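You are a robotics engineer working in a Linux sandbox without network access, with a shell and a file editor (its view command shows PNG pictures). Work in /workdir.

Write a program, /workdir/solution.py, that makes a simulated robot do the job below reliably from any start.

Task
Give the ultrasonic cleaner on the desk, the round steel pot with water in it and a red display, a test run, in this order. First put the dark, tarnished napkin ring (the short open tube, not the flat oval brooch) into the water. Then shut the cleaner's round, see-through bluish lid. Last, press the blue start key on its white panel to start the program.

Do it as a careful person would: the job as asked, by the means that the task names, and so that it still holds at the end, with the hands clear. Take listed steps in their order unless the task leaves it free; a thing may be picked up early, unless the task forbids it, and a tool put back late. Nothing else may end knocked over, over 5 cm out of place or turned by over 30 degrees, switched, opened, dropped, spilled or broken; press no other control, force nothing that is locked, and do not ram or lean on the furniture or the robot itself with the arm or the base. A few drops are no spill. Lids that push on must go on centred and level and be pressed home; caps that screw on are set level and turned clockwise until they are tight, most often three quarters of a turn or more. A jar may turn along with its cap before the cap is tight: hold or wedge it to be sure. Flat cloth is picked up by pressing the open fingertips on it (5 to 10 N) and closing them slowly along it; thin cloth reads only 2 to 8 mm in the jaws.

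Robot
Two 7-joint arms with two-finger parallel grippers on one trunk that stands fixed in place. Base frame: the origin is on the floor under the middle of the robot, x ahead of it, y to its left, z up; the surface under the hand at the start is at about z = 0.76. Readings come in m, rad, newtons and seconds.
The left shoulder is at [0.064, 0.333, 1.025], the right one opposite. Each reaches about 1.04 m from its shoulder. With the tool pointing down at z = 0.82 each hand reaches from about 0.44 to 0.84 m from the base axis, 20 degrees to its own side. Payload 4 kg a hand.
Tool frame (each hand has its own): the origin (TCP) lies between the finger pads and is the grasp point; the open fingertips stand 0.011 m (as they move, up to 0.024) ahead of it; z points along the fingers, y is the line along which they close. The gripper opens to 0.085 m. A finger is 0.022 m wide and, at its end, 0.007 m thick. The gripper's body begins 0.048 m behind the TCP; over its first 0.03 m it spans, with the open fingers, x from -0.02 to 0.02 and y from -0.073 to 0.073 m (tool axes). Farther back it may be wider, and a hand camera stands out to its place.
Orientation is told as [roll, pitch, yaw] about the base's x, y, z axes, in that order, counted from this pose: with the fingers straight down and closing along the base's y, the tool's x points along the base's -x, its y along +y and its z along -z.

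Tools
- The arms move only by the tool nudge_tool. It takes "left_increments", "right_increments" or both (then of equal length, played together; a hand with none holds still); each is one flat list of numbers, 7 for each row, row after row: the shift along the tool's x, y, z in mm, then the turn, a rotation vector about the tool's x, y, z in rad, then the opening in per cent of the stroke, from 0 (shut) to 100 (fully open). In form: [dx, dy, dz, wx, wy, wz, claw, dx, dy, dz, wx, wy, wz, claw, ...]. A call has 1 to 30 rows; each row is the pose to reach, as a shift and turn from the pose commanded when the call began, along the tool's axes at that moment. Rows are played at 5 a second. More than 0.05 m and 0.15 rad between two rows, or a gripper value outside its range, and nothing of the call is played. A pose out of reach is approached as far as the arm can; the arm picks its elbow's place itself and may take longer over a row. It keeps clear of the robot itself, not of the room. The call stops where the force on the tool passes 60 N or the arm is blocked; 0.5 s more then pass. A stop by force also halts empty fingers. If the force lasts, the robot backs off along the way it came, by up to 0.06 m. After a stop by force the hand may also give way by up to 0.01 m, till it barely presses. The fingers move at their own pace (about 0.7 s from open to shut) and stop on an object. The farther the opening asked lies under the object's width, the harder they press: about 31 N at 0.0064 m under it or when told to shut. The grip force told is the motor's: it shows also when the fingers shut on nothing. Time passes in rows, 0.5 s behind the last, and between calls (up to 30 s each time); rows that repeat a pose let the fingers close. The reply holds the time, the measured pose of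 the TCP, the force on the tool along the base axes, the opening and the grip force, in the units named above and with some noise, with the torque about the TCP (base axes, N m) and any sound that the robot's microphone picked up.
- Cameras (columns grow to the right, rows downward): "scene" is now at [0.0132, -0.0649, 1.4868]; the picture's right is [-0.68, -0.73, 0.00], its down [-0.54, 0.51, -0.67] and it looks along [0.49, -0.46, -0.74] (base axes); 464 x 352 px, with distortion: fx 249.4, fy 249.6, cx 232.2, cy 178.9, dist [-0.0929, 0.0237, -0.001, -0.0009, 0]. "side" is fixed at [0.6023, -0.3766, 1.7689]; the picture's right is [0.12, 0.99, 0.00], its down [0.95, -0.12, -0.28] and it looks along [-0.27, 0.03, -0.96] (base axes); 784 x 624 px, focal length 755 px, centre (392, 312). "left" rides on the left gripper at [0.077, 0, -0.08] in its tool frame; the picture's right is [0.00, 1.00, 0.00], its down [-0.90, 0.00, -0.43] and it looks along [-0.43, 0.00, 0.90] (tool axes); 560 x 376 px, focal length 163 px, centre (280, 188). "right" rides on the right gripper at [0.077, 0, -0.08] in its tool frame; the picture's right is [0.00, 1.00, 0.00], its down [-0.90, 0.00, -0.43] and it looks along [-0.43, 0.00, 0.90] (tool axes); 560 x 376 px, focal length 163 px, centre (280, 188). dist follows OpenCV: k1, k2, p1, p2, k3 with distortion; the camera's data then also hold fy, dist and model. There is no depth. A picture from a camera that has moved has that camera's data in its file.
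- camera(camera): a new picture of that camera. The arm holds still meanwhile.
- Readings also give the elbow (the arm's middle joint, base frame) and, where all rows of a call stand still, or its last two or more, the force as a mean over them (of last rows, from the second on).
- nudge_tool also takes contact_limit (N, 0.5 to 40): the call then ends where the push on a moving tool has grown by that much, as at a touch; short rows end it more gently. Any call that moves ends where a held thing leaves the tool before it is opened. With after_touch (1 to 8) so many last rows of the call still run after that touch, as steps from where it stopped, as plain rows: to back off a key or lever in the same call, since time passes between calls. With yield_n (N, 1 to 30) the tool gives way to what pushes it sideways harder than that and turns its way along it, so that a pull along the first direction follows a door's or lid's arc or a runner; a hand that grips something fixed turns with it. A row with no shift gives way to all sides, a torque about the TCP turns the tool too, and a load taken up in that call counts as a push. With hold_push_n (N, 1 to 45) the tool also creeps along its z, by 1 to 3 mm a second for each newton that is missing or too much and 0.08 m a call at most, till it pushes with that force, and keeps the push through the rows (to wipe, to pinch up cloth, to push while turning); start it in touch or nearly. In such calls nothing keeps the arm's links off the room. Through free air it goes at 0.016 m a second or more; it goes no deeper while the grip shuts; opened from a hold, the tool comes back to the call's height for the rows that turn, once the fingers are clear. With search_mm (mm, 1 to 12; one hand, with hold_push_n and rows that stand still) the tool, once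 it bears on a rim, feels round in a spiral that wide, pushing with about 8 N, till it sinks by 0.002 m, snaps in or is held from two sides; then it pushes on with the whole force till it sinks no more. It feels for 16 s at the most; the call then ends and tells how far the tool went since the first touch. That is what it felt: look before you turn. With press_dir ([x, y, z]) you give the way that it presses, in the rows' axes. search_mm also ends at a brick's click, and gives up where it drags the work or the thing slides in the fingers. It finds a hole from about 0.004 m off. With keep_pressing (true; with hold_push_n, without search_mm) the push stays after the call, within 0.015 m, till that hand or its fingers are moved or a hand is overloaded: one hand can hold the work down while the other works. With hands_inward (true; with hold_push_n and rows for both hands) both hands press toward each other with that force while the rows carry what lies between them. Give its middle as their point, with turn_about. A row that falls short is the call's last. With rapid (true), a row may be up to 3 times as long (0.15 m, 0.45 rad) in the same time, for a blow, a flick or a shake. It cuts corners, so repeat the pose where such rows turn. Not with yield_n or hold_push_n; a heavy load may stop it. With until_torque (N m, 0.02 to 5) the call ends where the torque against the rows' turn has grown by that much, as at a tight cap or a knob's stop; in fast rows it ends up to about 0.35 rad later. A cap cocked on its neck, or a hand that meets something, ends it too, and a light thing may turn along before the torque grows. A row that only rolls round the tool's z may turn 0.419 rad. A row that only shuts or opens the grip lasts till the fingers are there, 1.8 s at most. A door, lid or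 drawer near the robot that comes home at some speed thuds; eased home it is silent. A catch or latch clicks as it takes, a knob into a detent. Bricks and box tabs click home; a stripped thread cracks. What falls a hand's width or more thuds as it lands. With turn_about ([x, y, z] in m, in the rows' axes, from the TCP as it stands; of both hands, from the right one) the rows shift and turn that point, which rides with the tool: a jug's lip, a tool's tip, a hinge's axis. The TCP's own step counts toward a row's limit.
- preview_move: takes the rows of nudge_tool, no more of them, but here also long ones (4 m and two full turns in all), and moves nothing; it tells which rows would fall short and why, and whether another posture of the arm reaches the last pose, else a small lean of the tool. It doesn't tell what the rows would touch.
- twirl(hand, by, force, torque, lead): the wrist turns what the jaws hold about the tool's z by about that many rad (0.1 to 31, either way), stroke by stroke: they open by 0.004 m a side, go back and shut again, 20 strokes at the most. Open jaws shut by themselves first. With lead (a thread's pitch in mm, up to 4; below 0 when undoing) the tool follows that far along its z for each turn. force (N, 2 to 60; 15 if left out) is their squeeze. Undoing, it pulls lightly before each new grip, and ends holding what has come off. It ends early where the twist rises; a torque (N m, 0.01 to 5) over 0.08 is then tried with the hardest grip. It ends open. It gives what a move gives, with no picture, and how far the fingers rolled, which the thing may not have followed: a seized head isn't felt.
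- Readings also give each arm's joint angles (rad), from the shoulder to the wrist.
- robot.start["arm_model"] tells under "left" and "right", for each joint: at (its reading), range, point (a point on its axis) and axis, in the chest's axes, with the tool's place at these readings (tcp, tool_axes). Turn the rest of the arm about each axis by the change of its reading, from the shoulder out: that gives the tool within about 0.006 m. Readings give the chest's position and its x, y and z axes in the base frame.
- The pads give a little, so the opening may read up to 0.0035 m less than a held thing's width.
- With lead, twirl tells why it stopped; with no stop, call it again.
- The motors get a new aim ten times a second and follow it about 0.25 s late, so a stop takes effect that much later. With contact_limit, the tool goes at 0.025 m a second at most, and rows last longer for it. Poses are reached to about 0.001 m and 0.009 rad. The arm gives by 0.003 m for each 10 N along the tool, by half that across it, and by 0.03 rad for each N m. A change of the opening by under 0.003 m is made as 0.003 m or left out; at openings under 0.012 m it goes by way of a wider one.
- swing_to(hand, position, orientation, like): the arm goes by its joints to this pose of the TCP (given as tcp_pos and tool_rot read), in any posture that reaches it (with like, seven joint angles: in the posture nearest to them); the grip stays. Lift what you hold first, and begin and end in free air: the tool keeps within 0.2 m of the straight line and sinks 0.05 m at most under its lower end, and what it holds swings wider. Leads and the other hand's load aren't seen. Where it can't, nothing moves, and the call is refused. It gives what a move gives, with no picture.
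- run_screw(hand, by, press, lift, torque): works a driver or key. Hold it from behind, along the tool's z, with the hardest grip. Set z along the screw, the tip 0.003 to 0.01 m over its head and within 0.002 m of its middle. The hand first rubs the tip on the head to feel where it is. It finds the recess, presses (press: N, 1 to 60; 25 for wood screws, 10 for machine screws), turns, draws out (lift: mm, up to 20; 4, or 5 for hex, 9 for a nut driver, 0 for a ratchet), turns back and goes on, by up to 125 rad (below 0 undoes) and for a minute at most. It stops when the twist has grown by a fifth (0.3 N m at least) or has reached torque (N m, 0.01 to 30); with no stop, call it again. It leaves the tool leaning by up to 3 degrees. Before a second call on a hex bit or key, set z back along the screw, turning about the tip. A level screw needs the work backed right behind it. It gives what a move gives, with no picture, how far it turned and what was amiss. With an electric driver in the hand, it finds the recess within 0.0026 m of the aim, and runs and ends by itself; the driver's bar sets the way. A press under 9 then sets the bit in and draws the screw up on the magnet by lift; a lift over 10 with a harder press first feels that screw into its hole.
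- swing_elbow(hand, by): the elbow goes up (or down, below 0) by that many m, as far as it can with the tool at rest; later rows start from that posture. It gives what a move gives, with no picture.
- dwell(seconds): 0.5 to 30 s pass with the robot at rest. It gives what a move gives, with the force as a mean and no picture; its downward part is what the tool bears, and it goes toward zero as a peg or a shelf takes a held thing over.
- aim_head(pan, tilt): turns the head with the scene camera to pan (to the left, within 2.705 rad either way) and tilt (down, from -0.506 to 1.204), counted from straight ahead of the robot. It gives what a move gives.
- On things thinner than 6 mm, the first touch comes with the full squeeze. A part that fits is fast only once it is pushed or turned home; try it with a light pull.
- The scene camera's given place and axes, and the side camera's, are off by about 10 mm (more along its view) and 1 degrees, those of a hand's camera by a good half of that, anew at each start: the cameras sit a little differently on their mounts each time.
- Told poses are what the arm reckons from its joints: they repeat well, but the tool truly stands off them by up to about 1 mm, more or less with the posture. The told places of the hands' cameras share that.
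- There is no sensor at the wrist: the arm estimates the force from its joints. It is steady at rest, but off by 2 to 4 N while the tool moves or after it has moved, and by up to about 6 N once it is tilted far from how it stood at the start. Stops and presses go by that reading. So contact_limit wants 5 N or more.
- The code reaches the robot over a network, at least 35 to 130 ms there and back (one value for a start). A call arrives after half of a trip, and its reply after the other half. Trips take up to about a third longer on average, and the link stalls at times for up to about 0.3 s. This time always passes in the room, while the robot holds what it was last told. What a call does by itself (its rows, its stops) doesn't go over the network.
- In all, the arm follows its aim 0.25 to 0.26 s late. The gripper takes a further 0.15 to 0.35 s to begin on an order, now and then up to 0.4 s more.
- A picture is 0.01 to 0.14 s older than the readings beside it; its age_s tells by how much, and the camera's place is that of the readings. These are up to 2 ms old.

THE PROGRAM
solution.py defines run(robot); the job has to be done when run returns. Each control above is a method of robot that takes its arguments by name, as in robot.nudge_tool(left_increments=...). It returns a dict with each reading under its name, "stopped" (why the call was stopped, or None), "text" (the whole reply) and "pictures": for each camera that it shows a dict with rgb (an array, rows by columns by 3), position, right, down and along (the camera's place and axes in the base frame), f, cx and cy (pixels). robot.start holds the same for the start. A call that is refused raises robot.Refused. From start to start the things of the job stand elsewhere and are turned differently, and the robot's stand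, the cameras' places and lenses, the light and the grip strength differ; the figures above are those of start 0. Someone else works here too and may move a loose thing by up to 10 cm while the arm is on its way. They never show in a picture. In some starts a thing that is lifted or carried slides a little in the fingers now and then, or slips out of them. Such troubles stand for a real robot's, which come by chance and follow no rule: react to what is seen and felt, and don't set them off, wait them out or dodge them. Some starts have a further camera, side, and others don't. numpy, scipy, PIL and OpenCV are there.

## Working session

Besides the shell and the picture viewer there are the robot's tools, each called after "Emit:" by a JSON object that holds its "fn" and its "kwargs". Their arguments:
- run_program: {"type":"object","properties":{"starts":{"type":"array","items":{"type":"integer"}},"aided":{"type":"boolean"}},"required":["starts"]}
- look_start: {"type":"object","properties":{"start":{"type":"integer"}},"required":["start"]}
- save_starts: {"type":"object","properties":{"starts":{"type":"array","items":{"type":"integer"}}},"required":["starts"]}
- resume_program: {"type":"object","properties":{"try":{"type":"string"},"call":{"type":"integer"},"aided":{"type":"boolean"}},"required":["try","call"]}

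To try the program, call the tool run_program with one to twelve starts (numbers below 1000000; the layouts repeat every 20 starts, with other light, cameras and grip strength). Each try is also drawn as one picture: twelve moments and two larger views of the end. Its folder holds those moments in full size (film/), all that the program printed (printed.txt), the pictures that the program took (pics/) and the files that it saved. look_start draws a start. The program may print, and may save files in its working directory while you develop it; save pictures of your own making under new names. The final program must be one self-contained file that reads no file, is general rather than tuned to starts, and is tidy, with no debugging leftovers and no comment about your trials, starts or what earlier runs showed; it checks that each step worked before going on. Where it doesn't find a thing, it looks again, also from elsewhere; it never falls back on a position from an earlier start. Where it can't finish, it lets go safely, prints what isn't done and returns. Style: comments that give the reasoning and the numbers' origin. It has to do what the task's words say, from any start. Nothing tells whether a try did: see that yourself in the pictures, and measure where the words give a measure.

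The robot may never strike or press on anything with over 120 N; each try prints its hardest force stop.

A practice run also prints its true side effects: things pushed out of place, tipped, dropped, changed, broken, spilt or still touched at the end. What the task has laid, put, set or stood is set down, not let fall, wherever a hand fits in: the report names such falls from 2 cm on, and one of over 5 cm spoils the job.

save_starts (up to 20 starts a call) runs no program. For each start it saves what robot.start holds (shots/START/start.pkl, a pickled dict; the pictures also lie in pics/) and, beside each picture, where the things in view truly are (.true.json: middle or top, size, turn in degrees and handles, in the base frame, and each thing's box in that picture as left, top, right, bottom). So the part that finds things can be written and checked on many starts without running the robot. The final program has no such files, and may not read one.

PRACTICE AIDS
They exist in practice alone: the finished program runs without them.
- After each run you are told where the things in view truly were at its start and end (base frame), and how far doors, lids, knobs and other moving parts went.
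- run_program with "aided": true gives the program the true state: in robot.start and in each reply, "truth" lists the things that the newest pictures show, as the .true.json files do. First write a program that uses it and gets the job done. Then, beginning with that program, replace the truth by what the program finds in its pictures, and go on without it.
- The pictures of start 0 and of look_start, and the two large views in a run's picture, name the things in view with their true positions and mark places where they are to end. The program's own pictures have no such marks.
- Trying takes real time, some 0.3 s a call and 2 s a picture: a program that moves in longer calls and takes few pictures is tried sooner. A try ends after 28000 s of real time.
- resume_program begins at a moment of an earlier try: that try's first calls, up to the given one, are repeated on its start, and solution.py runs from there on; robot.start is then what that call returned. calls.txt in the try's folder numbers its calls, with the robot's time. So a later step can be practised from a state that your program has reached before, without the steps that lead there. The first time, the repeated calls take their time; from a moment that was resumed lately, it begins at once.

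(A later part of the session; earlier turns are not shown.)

View /workdir/dev/m.png

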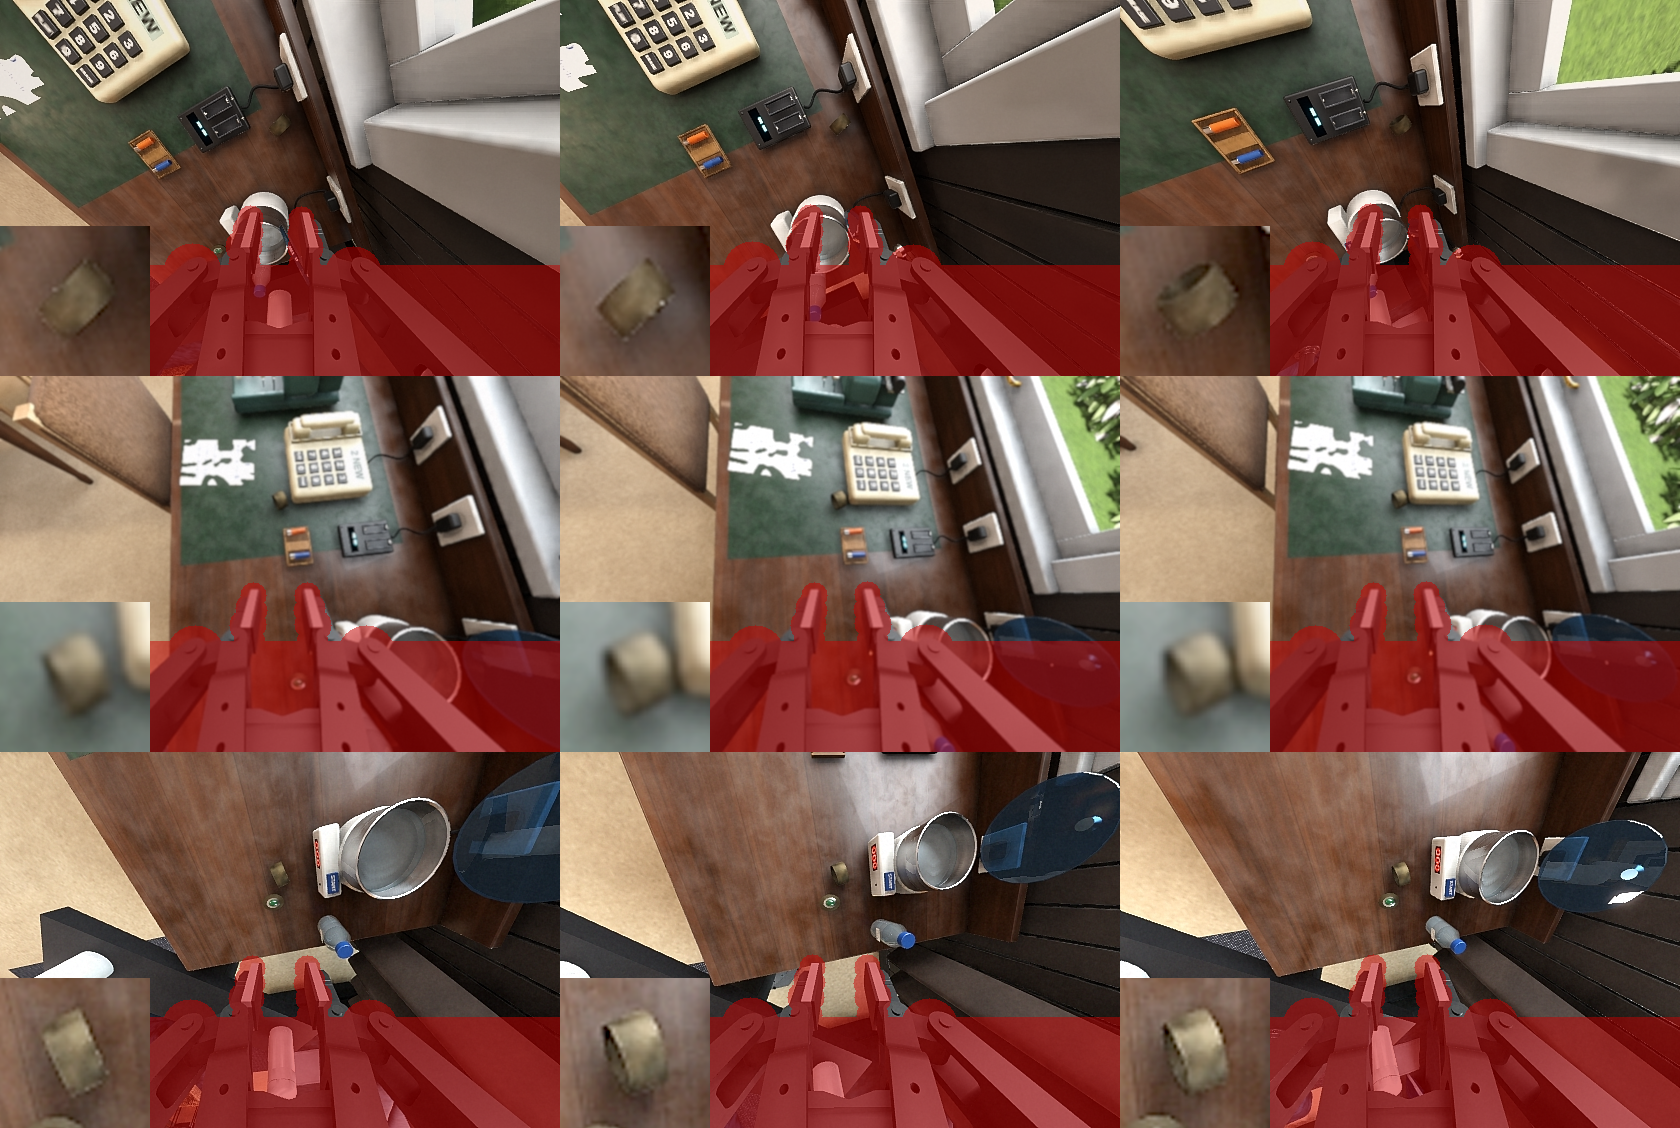

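```bash
cd /workdir && ls . src dev runs && cat dev/mk.sh && cat src/a_head.py src/b_arm.py
```

```text
.:
dev
pics
runs
shots
solution.py
src
start0

dev:
c_see_old.py
c_stub.py
cal0.py
e1.py
e2.py
e3.py
e4.py
e5.py
e6.py
kin.py
layouts.pkl
lib.py
lm.py
m.png
m0.npy
m1.png
m2.png
m3.png
mk.sh
mont.py
mounts.pkl
mounts_true.pkl
off.py
ov0.py
ov1.py
rg.py
sm.py
spy.py
summ.py
t1.py
t10.py
t11.py
t12.py
t2.py
t3.py
t4.py
t5.py
t6.py
t7.py
t8.py
t9.py
x1.py

runs:
002_start0
003_start0
004_start0
005_start15
006_start1
006_start12
006_start15
007_start10
007_start11
007_start14
007_start18
007_start6
007_start7
007_start8
007_start9
008_start10
009_start12
009_start6
009_start7
009_start8
009_start9
010_start12
010_start14
010_start9
011_start10
011_start14
011_start19

src:
a_head.py
b_arm.py
c_see.py
d_plan.py
e_job.py
#!/bin/sh
cd /workdir; cat src/a_head.py src/b_arm.py src/c_see.py src/d_plan.py src/e_job.py "$@" > solution.py; python3 -m py_compile solution.py && rm -rf __pycache__
"""Test run of the ultrasonic cleaner: ring into the water, lid shut, start key pressed.

Everything is found with the hand cameras, as they alone come close enough and are always
there. Known shapes are fitted to their pictures, and each camera's mount is worked out anew
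from pictures taken in several poses. Lengths are in m, angles in rad, places in the base frame.
"""
import itertools

import cv2
import numpy as np
from scipy.optimize import least_squares
from scipy.spatial.transform import Rotation

UP = np.array([0.0, 0.0, 1.0])
DESK = 0.76                 # the work surface, from the robot's description

# The cleaner, measured on the appliance. Places are (front, side, height): from the pot's
# axis toward the panel, along the panel toward the key's end, and over the desk.
RIM_IN, RIM_OUT, RIM_TOP = 0.058, 0.062, 0.125
TANK_FLOOR = 0.065
PANEL, PANEL_HALF = np.array([0.078, 0.0, 0.060]), np.array([0.016, 0.058])
KEY, KEY_HALF, KEY_HEIGHT = np.array([0.078, 0.032, 0.066]), np.array([0.010, 0.018]), 0.004
LAMP = np.array([0.094, 0.033, 0.034])
HINGE = np.array([-0.066, 0.0, 0.128])
LID_MIDDLE, LID_RADIUS = 0.066, 0.064   # the first from the hinge
LID_OPEN = np.radians(105)              # its stop
KNOB_OUT, KNOB_OFF = 0.1066, 0.028      # the knob's head: from the hinge, and off the lid
KNOB_WIDTH = 0.018
BACK_ROOM = 0.19            # it stands with its back to the wall; its plug is this far behind

# The napkin ring and the bottle, measured likewise.
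RING_IN, RING_OUT, RING_HEIGHT = 0.0185, 0.022, 0.025
BOTTLE_RADIUS, BOTTLE_TOP = 0.026, 0.128
CAP_RADIUS, CAP_HEIGHT = 0.0155, 0.009

# The robot, from its description and its arm model.
STROKE = 0.085
UPPER_ARM, FOREARM = 0.4208, 0.3144
HAND_LENGTH = 0.3095        # from the wrist's bend to the TCP
ARM_REACH = 0.715           # shoulder to wrist: 0.735 when straight, less a margin for the elbow
WRIST_BEND = 1.98           # that joint stops at 2.04
CAMERA = np.array([0.077, 0.0, -0.08])
FINGER_HALF = 0.011
TRAVEL = DESK + 0.31        # a TCP this high takes the whole hand over the open lid (0.26)


class Unfinished(Exception):
    """A step could not be done; the text says why."""


# ---------------------------------------------------------------- geometry

def turn(vector):
    return Rotation.from_rotvec(vector).as_matrix()


def heading(angle):
    return np.array([np.cos(angle), np.sin(angle), 0.0])


def bearing(vector):
    return np.arctan2(vector[1], vector[0])


def wrap(angle):
    return (angle + np.pi) % (2 * np.pi) - np.pi


def at_height(point, z):
    return np.array([point[0], point[1], z])


def unit(vectors):
    return vectors / np.linalg.norm(vectors, axis=-1, keepdims=True)


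def square_to(axis):
    """Two unit vectors square to the axis and to each other."""
    one = unit(np.cross(axis, np.eye(3)[np.argmin(abs(axis))]))
    return np.array([one, unit(np.cross(axis, one))])


def circle(axis, count):
    angles = np.arange(count) * 2 * np.pi / count
    return np.column_stack([np.cos(angles), np.sin(angles)]) @ square_to(axis)


def tube(middle, axis, radius, length):
    return np.concatenate([middle + radius * circle(axis, 24) + end * length / 2 * axis for end in (1, -1)])


def tool_axes(camera_side, lean):
    """Fingers down, the camera toward the given bearing; then the fingers are swung
    toward the level vector `lean` by its length."""
    return turn(np.cross(lean, UP)) @ turn(camera_side * UP) @ np.diag([1.0, -1.0, -1.0])


def side_and_lean(axes):
    """The reverse of tool_axes."""
    level = at_height(axes[:, 2], 0.0)
    lean = level / max(np.linalg.norm(level), 1e-9) * np.arccos(np.clip(-axes[2, 2], -1, 1))
    return bearing(turn(np.cross(UP, lean)) @ axes[:, 0]), lean


def wrist_of(pos, axes):
    return pos - HAND_LENGTH * axes[:, 2]


def tip_ahead(opening):
    """The fingers swing on 0.0575 m links, so their tips run from 0.011 to 0.024 ahead of the TCP."""
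    return np.sqrt(0.0575 ** 2 - (opening / 2 - 0.0055) ** 2) - 0.033


class Cleaner:
    """Where the cleaner stands, which way its panel faces, and how far its lid is open."""

    def __init__(self, x, y, facing, lid=LID_OPEN):
        self.pose, self.lid = np.array([x, y, facing]), lid
        self.foot, self.axes = np.array([x, y, DESK]), turn(facing * UP)
        self.front, self.side = self.axes[:, 0], self.axes[:, 1]

    def place(self, local):
        return self.foot + np.asarray(local) @ self.axes.T

    def local(self, points):
        return (points - self.foot) @ self.axes


class Ring:
    """The napkin ring's middle, and its axis, counted toward its upper end."""

    def __init__(self, middle, axis):
        self.middle, self.axis = middle, unit(axis if axis[2] >= 0 else -axis)
        self.foot = middle - RING_HEIGHT / 2 * self.axis
        self.lying = self.axis[2] < 0.6


def lid_axes(angle):
    """In the cleaner's axes: from the hinge along the lid, along the hinge, and out of the lid's top."""
    return turn([0.0, -angle, 0.0])


# ---------------------------------------------------------------- the arms

class Arm:
    """One arm, moved by poses in the base frame, with its camera."""

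    TOLD_ZERO = np.diag([-1.0, 1.0, -1.0])      # the tool's axes when tool_rot reads zero

    def __init__(self, robot, hand):
        self.robot, self.hand = robot, hand
        self.sign = 1 if hand == "left" else -1
        self.shoulder = np.array([0.06, 0.33 * self.sign, 1.025])
        self.mount = np.zeros(6)    # the camera's true shift and turn from its told pose
        self.calibrated = False
        self.aimed_opening = STROKE
        self.note(robot.start)

    def note(self, reply):
        self.pos = np.array(reply[self.hand + "_tcp_pos"])
        told = Rotation.from_euler("xyz", reply[self.hand + "_tool_rot"])
        self.axes = told.as_matrix() @ self.TOLD_ZERO
        self.opening = reply[self.hand + "_gripper_width"]
        return reply

    def outward(self, pos):
        return bearing(pos - self.shoulder)

    def twist(self, pos, axes):
        """The camera's bearing from 'away from the shoulder': about what the last joint reads."""
        return wrap(side_and_lean(axes)[0] - self.outward(pos))

    def stretch(self, pos, axes):
        return np.linalg.norm(wrist_of(pos, axes) - self.shoulder)

    def reaches(self, pos, axes):
        return self.stretch(pos, axes) < ARM_REACH and self.upright(pos, axes)[5] < WRIST_BEND

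    def within_reach(self, pos, axes):
        """The axes, leant away from the shoulder as little as it takes to reach pos."""
        step = turn(0.01 * np.cross(heading(self.outward(pos)), UP))
        while not self.reaches(pos, axes) and axes[2, 2] < -0.3:
            axes = step @ axes
        return axes

    def posed(self, pos, twist, lean=(0.0, 0.0, 0.0)):
        return self.within_reach(pos, tool_axes(self.outward(pos) + twist, np.asarray(lean)))

    def line(self, start, end, step=0.03, turn_step=0.1):
        """Poses along a straight line. The twist is run through as a number, so that the
        wrist never takes the short way round into its stop."""
        (p0, a0), (p1, a1) = start, end
        t0, t1 = self.twist(p0, a0), self.twist(p1, a1)
        l0, l1 = side_and_lean(a0)[1], side_and_lean(a1)[1]
        swing = abs(t1 - t0) + abs(wrap(self.outward(p1) - self.outward(p0))) + np.linalg.norm(l1 - l0)
        count = int(np.ceil(max(np.linalg.norm(p1 - p0) / step, swing / turn_step, 1)))
        poses = []
        for t in np.arange(1, count + 1) / count:
            pos = p0 + t * (p1 - p0)
            poses.append((pos, self.posed(pos, t0 + t * (t1 - t0), l0 + t * (l1 - l0))))
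        return poses

    def play(self, poses, **options):
        """Runs through the poses, 30 rows to a call, up to the first stop; gives the last reply."""
        claw = 100 * self.aimed_opening / STROKE
        for first in range(0, len(poses), 30):
            rows = []
            for pos, axes in poses[first:first + 30]:
                rows += [*(1000 * (pos - self.pos) @ self.axes),
                         *Rotation.from_matrix(self.axes.T @ axes).as_rotvec(), claw]
            increments = {self.hand + "_increments": [float(value) for value in rows]}
            reply = self.note(self.robot.nudge_tool(**increments, **options))
            if reply["stopped"]:
                break
        return reply

    def go(self, pos, axes=None, step=0.03, **options):
        end = pos, self.axes if axes is None else axes
        return self.play(self.line((self.pos, self.axes), end, step), **options)

    def grip(self, opening):
        self.aimed_opening = opening
        claw = float(100 * opening / STROKE)
        self.note(self.robot.nudge_tool(**{self.hand + "_increments": [0.0] * 6 + [claw]}))

    def upright(self, pos, axes):
        """The joint angles for this pose with the elbow straight over the line from shoulder to wrist."""
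        wrist = wrist_of(pos, axes) - self.shoulder
        span = min(np.linalg.norm(wrist), UPPER_ARM + FOREARM)
        bend = np.arccos(np.clip((span ** 2 - UPPER_ARM ** 2 - FOREARM ** 2) / (2 * UPPER_ARM * FOREARM), -1, 1))
        tilt = (np.arctan2(np.hypot(*wrist[:2]), wrist[2])
                - np.arctan2(FOREARM * np.sin(bend), UPPER_ARM + FOREARM * np.cos(bend)))
        forearm = turn(bearing(wrist) * UP) @ turn([0.0, tilt + bend, 0.0])
        roll, nod, spin = Rotation.from_matrix(forearm.T @ axes @ turn(np.pi * UP)).as_euler("ZYZ")
        return np.array([-self.sign * bearing(wrist), tilt, 0.0, bend, self.sign * roll, nod, self.sign * spin])

    def swing(self, pos, axes):
        """A move by the joints, into the elbow-up posture."""
        told = Rotation.from_matrix(axes @ self.TOLD_ZERO).as_euler("xyz")
        try:
            return self.note(self.robot.swing_to(hand=self.hand, position=pos.tolist(), orientation=told.tolist(),
                                                 like=self.upright(pos, axes).tolist()))
        except self.robot.Refused:
            return self.go(pos, axes)

    def cross(self, pos, axes, hop=0.25):
        """Through free air; tells whether it got there. Over a long run of rows the elbow would
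        wander out toward the wall, so it goes by the joints, in hops that keep near the line."""
        for pose in self.line((self.pos, self.axes), (pos, axes), hop, 8 * hop):
            if self.swing(*pose)["stopped"]:
                return False
        return np.linalg.norm(self.pos - pos) < 0.01

    def rise(self, z=TRAVEL):
        if self.pos[2] < z - 0.005:
            self.go(at_height(self.pos, z))

    def travel(self, pos, axes):
        """Up, then across over everything on the desk."""
        self.rise()
        return self.cross(pos, axes)

    def over(self, pos, axes):
        """To travel height straight above this pose."""
        above = at_height(pos, max(TRAVEL, pos[2]))
        return self.travel(above, self.within_reach(above, axes))

    def perch(self, way, twist=0.0, lean=0.15):
        """High up with the upper arm upright, `way` outward from straight ahead of its shoulder."""
        ahead = heading(self.sign * way)
        pos = at_height(self.shoulder + (0.3 + HAND_LENGTH * np.sin(lean)) * ahead, DESK + 0.39)
        return self.travel(pos, tool_axes(twist, lean * ahead))

    def aimed(self, target, offset, twist):
        """The pose at travel height, this far off the target or as far as the arm reaches, that
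        shows the target in the middle of the rows that the fingers leave free."""
        pos = at_height(target + offset, TRAVEL)
        while True:
            camera_side = self.outward(pos) + twist
            sight = target - 0.05 * heading(camera_side) - pos
            axes = tool_axes(camera_side, np.arctan2(np.hypot(*sight[:2]), -sight[2]) * heading(bearing(sight)))
            if self.reaches(pos, axes):
                return pos, axes
            pos = pos - 0.01 * heading(self.outward(pos))

    def look(self):
        return View(self.robot.camera(camera=self.hand)["pictures"][self.hand], self)
```

```bash
cd /workdir && cat src/c_see.py
```

```text
# ---------------------------------------------------------------- seeing

LIGHT, BLUE, OLIVE = range(3)
PALM_ROW = 265              # the knuckles and the palm fill the picture from about this row down


class View:
    """A hand camera's picture. It is read in logarithms, so that differences between two
    places depend neither on the brightness nor on the colour cast."""

    def __init__(self, picture, arm):
        self.arm, self.focal = arm, picture["f"]
        self.middle = np.array([picture["cx"], picture["cy"]]) - 0.5
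        self.told_place = np.array(picture["position"])
        told_axes = np.column_stack([picture[name] for name in ("right", "down", "along")])
        self.told_axes = Rotation.from_matrix(told_axes).as_matrix()
        # The 10 keeps the grain of dark parts from counting as colour.
        r, g, b = np.log(cv2.GaussianBlur(picture["rgb"].astype(np.float32), (0, 0), 0.6) + 10).transpose(2, 0, 1)
        self.tones = np.dstack([(r + g + b) / 3, b - r, 2 * g - r - b])
        self.tones[PALM_ROW:] = np.nan
        margin = 0.006 if arm.calibrated else 0.012
        for *ball, radius in hand_balls(arm.opening)[:FINGER_BALLS]:
            centre = arm.pos + arm.axes @ ball
            depth = (centre - self.told_place) @ picture["along"]
            if depth > 0.05:
                cv2.circle(self.tones, tuple(int(value) for value in self.pixels(centre)),
                           int(self.focal * (radius + margin) / depth), (np.nan,) * 3, -1)

    @property
    def eye(self):
        return self.told_place + self.told_axes @ self.arm.mount[:3]

    def pixels(self, points):
        seen = (points - self.eye) @ (self.told_axes @ turn(self.arm.mount[3:]))
        return seen[..., :2] / np.maximum(seen[..., 2:], 1e-6) * self.focal + self.middle

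    def sample(self, points):
        """The tones at a rows-by-columns array of points; NaN where they are not in view."""
        pixels = np.clip(self.pixels(points), -10, 1e4).astype(np.float32)
        return cv2.remap(self.tones, pixels, None, cv2.INTER_LINEAR, borderValue=(np.nan,) * 3)

    def steps(self, inner, outer, shifts):
        """For each shift, by how much the tones at the inner points exceed those at the outer ones."""
        return self.sample(shifts[:, None] + inner) - self.sample(shifts[:, None] + outer)

    def silhouette(self, corners, count=32):
        """Points round the outline that a convex thing shows from here, and the way out at each."""
        middle = corners.mean(axis=0)
        sight, rays = middle - self.eye, corners - self.eye
        plane = square_to(sight)
        flat = rays @ plane.T * (sight @ sight / (rays @ sight))[:, None]
        hull = cv2.convexHull(flat.astype(np.float32), clockwise=False)[:, 0]
        sides = np.roll(hull, -1, axis=0) - hull
        ends = np.cumsum(np.linalg.norm(sides, axis=1))
        along = (np.arange(count) + 0.5) / count * ends[-1]
        which = np.searchsorted(ends, along)
        ways = unit(sides[which])
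        points = hull[which] + sides[which] - ways * (ends[which] - along)[:, None]
        return middle + points @ plane, (ways[:, ::-1] * [1, -1]) @ plane


def level_grid(middle, half, pitch):
    ticks = np.arange(-half, half + pitch / 2, pitch)
    x, y = np.meshgrid(ticks, ticks)
    return middle + np.dstack([x, y, np.zeros_like(x)])


def vote(steps, full, least=0.6):
    """How clearly, from -1 to 1, the steps along the last axis rise. None counts for much more
    than one of size `full`, so a glint cannot lead. Those out of view are left out, or count as
    zero once less than the share `least` is in view."""
    count = np.isfinite(steps).sum(axis=-1)
    return np.nansum(np.tanh(steps / full), axis=-1) / np.maximum(count, least * steps.shape[-1])


def climb(score, start, step):
    """Moves to the best of the neighbouring guesses until none is better."""
    moves = np.array(list(itertools.product((0, -1, 1), repeat=len(start)))) * step
    best = np.array(start, dtype=float)
    for _ in range(12):
        scores = score(best + moves)
        best += moves[scores.argmax()]
        if scores.argmax() == 0:
            break
    return best, scores.max()


def blue_spots(view, z, count):
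    """Places at this height that are bluer than what is round them, the size of the key or the cap."""
    grid = level_grid(at_height(view.eye, z), 0.6, 0.004)
    blue = view.sample(grid)[..., BLUE]
    known = np.nan_to_num(blue)
    spot = (cv2.GaussianBlur(known, (0, 0), 1.5) - cv2.GaussianBlur(known, (0, 0), 5)) * np.isfinite(blue)
    peaks = (spot == cv2.dilate(spot, np.ones((7, 7)))) & (spot > 0)
    return grid[peaks][np.argsort(-spot[peaks])[:count]]


def box_outline(middle, half):
    """Points round a level rectangle, and the way out of it at each."""
    along = np.linspace(-0.7, 0.7, 5)
    ways = np.repeat([heading(side * np.pi / 2) for side in range(4)], len(along), axis=0)
    return middle + (ways + np.cross(UP, ways) * np.tile(along, 4)[:, None]) * [*half, 0.0], ways


def round_outline(middle, axis, radius):
    ways = circle(axis, 36)
    return middle + radius * ways, ways


def lid_outline(angle):
    along, _, off = lid_axes(angle).T
    return round_outline(HINGE + LID_MIDDLE * along, off, LID_RADIUS)


def outline_score(views, poses, outline, tone, gap):
    """For each pose (x, y, facing): how clearly the tone is higher just inside the outline than outside."""
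    points, ways = outline
    axes = Rotation.from_rotvec(poses[:, 2:] * UP).as_matrix().transpose(0, 2, 1)
    feet = np.column_stack([poses[:, :2], np.full(len(poses), DESK)])
    inner, outer = (points - gap * ways) @ axes, (points + gap * ways) @ axes
    return vote(np.hstack([view.steps(inner, outer, feet)[..., tone] for view in views]), 0.6, 0.4)


def spot_cleaner(views):
    """The cleaner, wherever it is, and how well it fits: each blue spot is tried as its key, facing
    every way. Key, lid and steel are bluer than what is round them, and the panel is lighter."""
    def score(shown, poses, lid):
        outlines = [(box_outline(KEY, KEY_HALF), BLUE), (box_outline(PANEL, PANEL_HALF), LIGHT),
                    (round_outline(RIM_TOP * UP, UP, RIM_OUT), BLUE), (lid_outline(lid), BLUE)]
        return np.mean([outline_score(shown, poses, *outline, 0.007) for outline in outlines], axis=0)

    facings = np.radians(np.arange(0, 360, 6))
    key_from_axis = Rotation.from_rotvec(facings[:, None] * UP).apply(KEY)[:, :2]
    guesses = []
    for view, lid in itertools.product(views, (LID_OPEN, 0.0)):
        for spot in blue_spots(view, DESK + KEY[2], 10):
            poses = np.column_stack([spot[:2] - key_from_axis, facings])
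            scores = score([view], poses, lid)
            guesses.append((scores.max(), poses[scores.argmax()], lid))
    best = None, 0.0
    for _, pose, lid in sorted(guesses, key=lambda guess: -guess[0])[:8]:
        for step in (0.004, 0.001):
            pose, fit = climb(lambda poses: score(views, poses, lid), pose, step * np.array([1, 1, 10]))
        if fit > best[1]:
            best = Cleaner(*pose, lid), fit
    return best


def spot_lid(views, cleaner):
    """The cleaner with its lid at the angle where the blue disc is seen best. That tells the angle
    to about 6 degrees, so the two stops stand for the angles next to them."""
    angles = np.radians([0, *range(12, 94, 3), np.degrees(LID_OPEN)])
    scores = [outline_score(views, cleaner.pose[None], lid_outline(angle), BLUE, 0.006)[0] for angle in angles]
    return Cleaner(*cleaner.pose, angles[np.argmax(scores)])


def spot_bottle(views):
    """The bottle, by its round blue cap, or None."""
    cap = round_outline((BOTTLE_TOP - CAP_HEIGHT / 2) * UP, UP, CAP_RADIUS)

    def score(places):
        return outline_score(views, np.column_stack([places, np.zeros(len(places))]), cap, BLUE, 0.008)

    fits = [climb(score, spot[:2], 0.002) for view in views for spot in blue_spots(view, DESK + BOTTLE_TOP, 4)]
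    place, fit = max(fits, key=lambda entry: entry[1], default=(None, 0.0))
    return at_height(place, DESK) if fit > 0.55 else None


def landmarks(cleaner, bottle):
    """The corners of the parts that show clearly from all sides."""
    along, _, off = (cleaner.axes @ lid_axes(cleaner.lid)).T
    box = np.array(list(itertools.product((-1, 1), (-1, 1), (-1, 0))))
    marks = {"key": cleaner.place(KEY + box * [*KEY_HALF, KEY_HEIGHT]),
             "lid": tube(cleaner.place(HINGE) + LID_MIDDLE * along, off, LID_RADIUS, 0.004),
             "rim": tube(cleaner.place(RIM_TOP * UP), UP, RIM_OUT, 0.0)}
    if bottle is not None:
        marks["cap"] = tube(bottle + (BOTTLE_TOP - CAP_HEIGHT / 2) * UP, UP, CAP_RADIUS, CAP_HEIGHT)
    return marks


def sighting(view, name, corners, gaps):
    """The pixel at which a landmark's middle truly shows, or None. The gaps are in pixels."""
    middle = corners.mean(axis=0)
    if not np.isfinite(view.sample(middle[None, None])).all() and name != "rim":
        return None
    plane, shift = square_to(middle - view.eye), np.zeros(2)
    for gap in np.array(gaps) * np.linalg.norm(middle - view.eye) / view.focal:
        if name == "rim":       # a bright line; the others are blue shapes
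            points, ways = round_outline(middle, UP, (RIM_IN + RIM_OUT) / 2)
            reach = (2 * gap + 0.002) * ways
            inner, outer, tone = np.vstack([points, points]), np.vstack([points - reach, points + reach]), LIGHT
        else:
            points, ways = view.silhouette(corners)
            inner, outer, tone = points - gap * ways, points + gap * ways, BLUE
        for step in (gap / 2, gap / 8):
            shift, fit = climb(lambda shifts: vote(view.steps(inner, outer, shifts @ plane)[..., tone], 0.6, 0.8),
                               shift, step)
    return view.pixels(middle + shift @ plane) if fit > 0.2 else None


def fit_cleaner(views, cleaner, bottle):
    """The cleaner and the bottle fitted to their landmarks' sightings, and how many sightings agree.
    A camera's mount, told some 5 mm and half a degree off, is fitted along the first time: only
    with the true one do the sightings from all sides meet."""
    arm = views[0].arm
    start = np.concatenate([arm.mount, cleaner.pose, np.zeros(2) if bottle is None else bottle[:2]])
    mount_leeway = np.repeat([0.005, 0.008], 3) * (0.01 if arm.calibrated else 1.0)
    leeway = np.concatenate([mount_leeway, [0.02, 0.02, 0.1, 0.02, 0.02]])

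    def things(values):
        arm.mount = values[:6]
        return Cleaner(*values[6:9], cleaner.lid), None if bottle is None else at_height(values[9:], DESK)

    def misses(values):
        """In pixels; a sighting is good to about 0.3 of one, which sets the weight of the start."""
        middles = {name: corners.mean(axis=0) for name, corners in landmarks(*things(values)).items()}
        return np.concatenate([0.3 * (values - start) / leeway]
                              + [view.pixels(middles[name]) - pixel for view, name, pixel in seen])

    values = start
    for gaps in ((3.0, 1.5), (2.0, 1.0), (1.0,)):
        seen = [(view, name, sighting(view, name, corners, gaps))
                for name, corners in landmarks(*things(values)).items() for view in views]
        seen = [entry for entry in seen if entry[2] is not None]
        values = least_squares(misses, values, loss="cauchy", f_scale=gaps[-1] / 2, x_scale=leeway).x
    off = np.linalg.norm(misses(values)[len(start):].reshape(-1, 2), axis=1)
    return *things(values), sum(miss < 2.0 for miss, (_, name, _) in zip(off, seen) if name != "cap")


def ring_score(views, ring, gap, shifts):
    """How well the ring fits, shifted by each of the shifts. Its outline is more olive than wood
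    and yellower than anything grey or green; its end is lighter than its bore."""
    total = weight = 0.0
    ways = circle(ring.axis, 24)
    for view in views:
        points, outward = view.silhouette(tube(ring.middle, ring.axis, RING_OUT, RING_HEIGHT))
        edge = view.steps(points - 0.002 * outward, points + gap * outward, shifts)
        facing = ring.axis @ unit(view.eye - ring.middle)
        end = ring.middle + np.sign(facing) * RING_HEIGHT / 2 * ring.axis
        bore = view.steps(end + (RING_IN + RING_OUT) / 2 * ways, end + (RING_IN - gap) * ways, shifts)
        total = total + vote(np.maximum(edge[..., OLIVE], -edge[..., BLUE]), 0.25)
        total = total + abs(facing) * vote(bore[..., LIGHT], 0.5)
        weight += 1 + abs(facing)
    return total / weight


def slide_ring(views, ring, gaps=(0.005, 0.002)):
    """The ring moved over the desk to where it fits best, and how well."""
    level = np.eye(3)[:2]
    for gap in gaps:
        for step in (gap / 2, gap / 6):
            shift, fit = climb(lambda shifts: ring_score(views, ring, gap, shifts @ level), np.zeros(2), step)
            ring = Ring(ring.middle + shift @ level, ring.axis)
    return ring, fit


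def spot_rings(view, middle, half, axes):
    """The best place for a ring on the desk, with one of these axes, in each tile round the middle."""
    shifts = level_grid(np.zeros(3), 0.04, 0.004).reshape(-1, 3)
    found = []
    for tile, axis in itertools.product(level_grid(middle, half, 0.08).reshape(-1, 3), axes):
        ring = Ring(at_height(tile, DESK + (RING_HEIGHT / 2 if axis[2] > 0.5 else RING_OUT)), axis)
        if np.isfinite(view.sample(ring.middle + shifts[None])).any():
            scores = ring_score([view], ring, 0.005, shifts)
            found.append((Ring(ring.middle + shifts[scores.argmax()], axis), scores.max()))
    return sorted(found, key=lambda entry: -entry[1])


def ring_in_water(views, cleaner):
    """How clearly the ring shows in the pot: under the water it is a thin line, darker and
    browner than the steel on both sides of it."""
    ways = circle(UP, 24)
    shifts = level_grid(cleaner.place((TANK_FLOOR + RING_HEIGHT) * UP), RIM_IN - RING_OUT, 0.0015).reshape(-1, 3)
    shifts = shifts[np.linalg.norm(cleaner.local(shifts)[:, :2], axis=1) < RIM_IN - RING_OUT]
    line = (RING_IN + RING_OUT) / 2
    scores = []
    for view in views:
        dips = [view.steps((line + side) * ways, line * ways, shifts) @ [1.0, 1.0, 0.0] for side in (-0.006, 0.006)]
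        scores.append(vote(np.minimum(*dips), 0.12, 0.8))
    return np.max(scores)


def lamp_glow(view, cleaner):
    """How much lighter the lamp is than the panel round it; it is a dark dot while it is off."""
    patch = level_grid(np.zeros(3), 0.009, 0.001)[..., [2, 0, 1]]
    light = view.sample(cleaner.place(LAMP + patch))[..., LIGHT]
    return light.max() + light.min() - 2 * np.median(light)


def clutter(view, ring):
    """A cost for a fingertip at a place near the ring: how unlike the desk round there it looks."""
    desk = np.nanmedian(view.sample(level_grid(at_height(ring.middle, DESK), 0.07, 0.005)), axis=(0, 1))

    def cost(place):
        tones = view.sample(level_grid(at_height(place, DESK + 0.005), 0.008, 0.004))
        return 2 * np.mean(np.nan_to_num(np.tanh(np.linalg.norm(tones - desk, axis=-1)), nan=0.5))

    return cost
```

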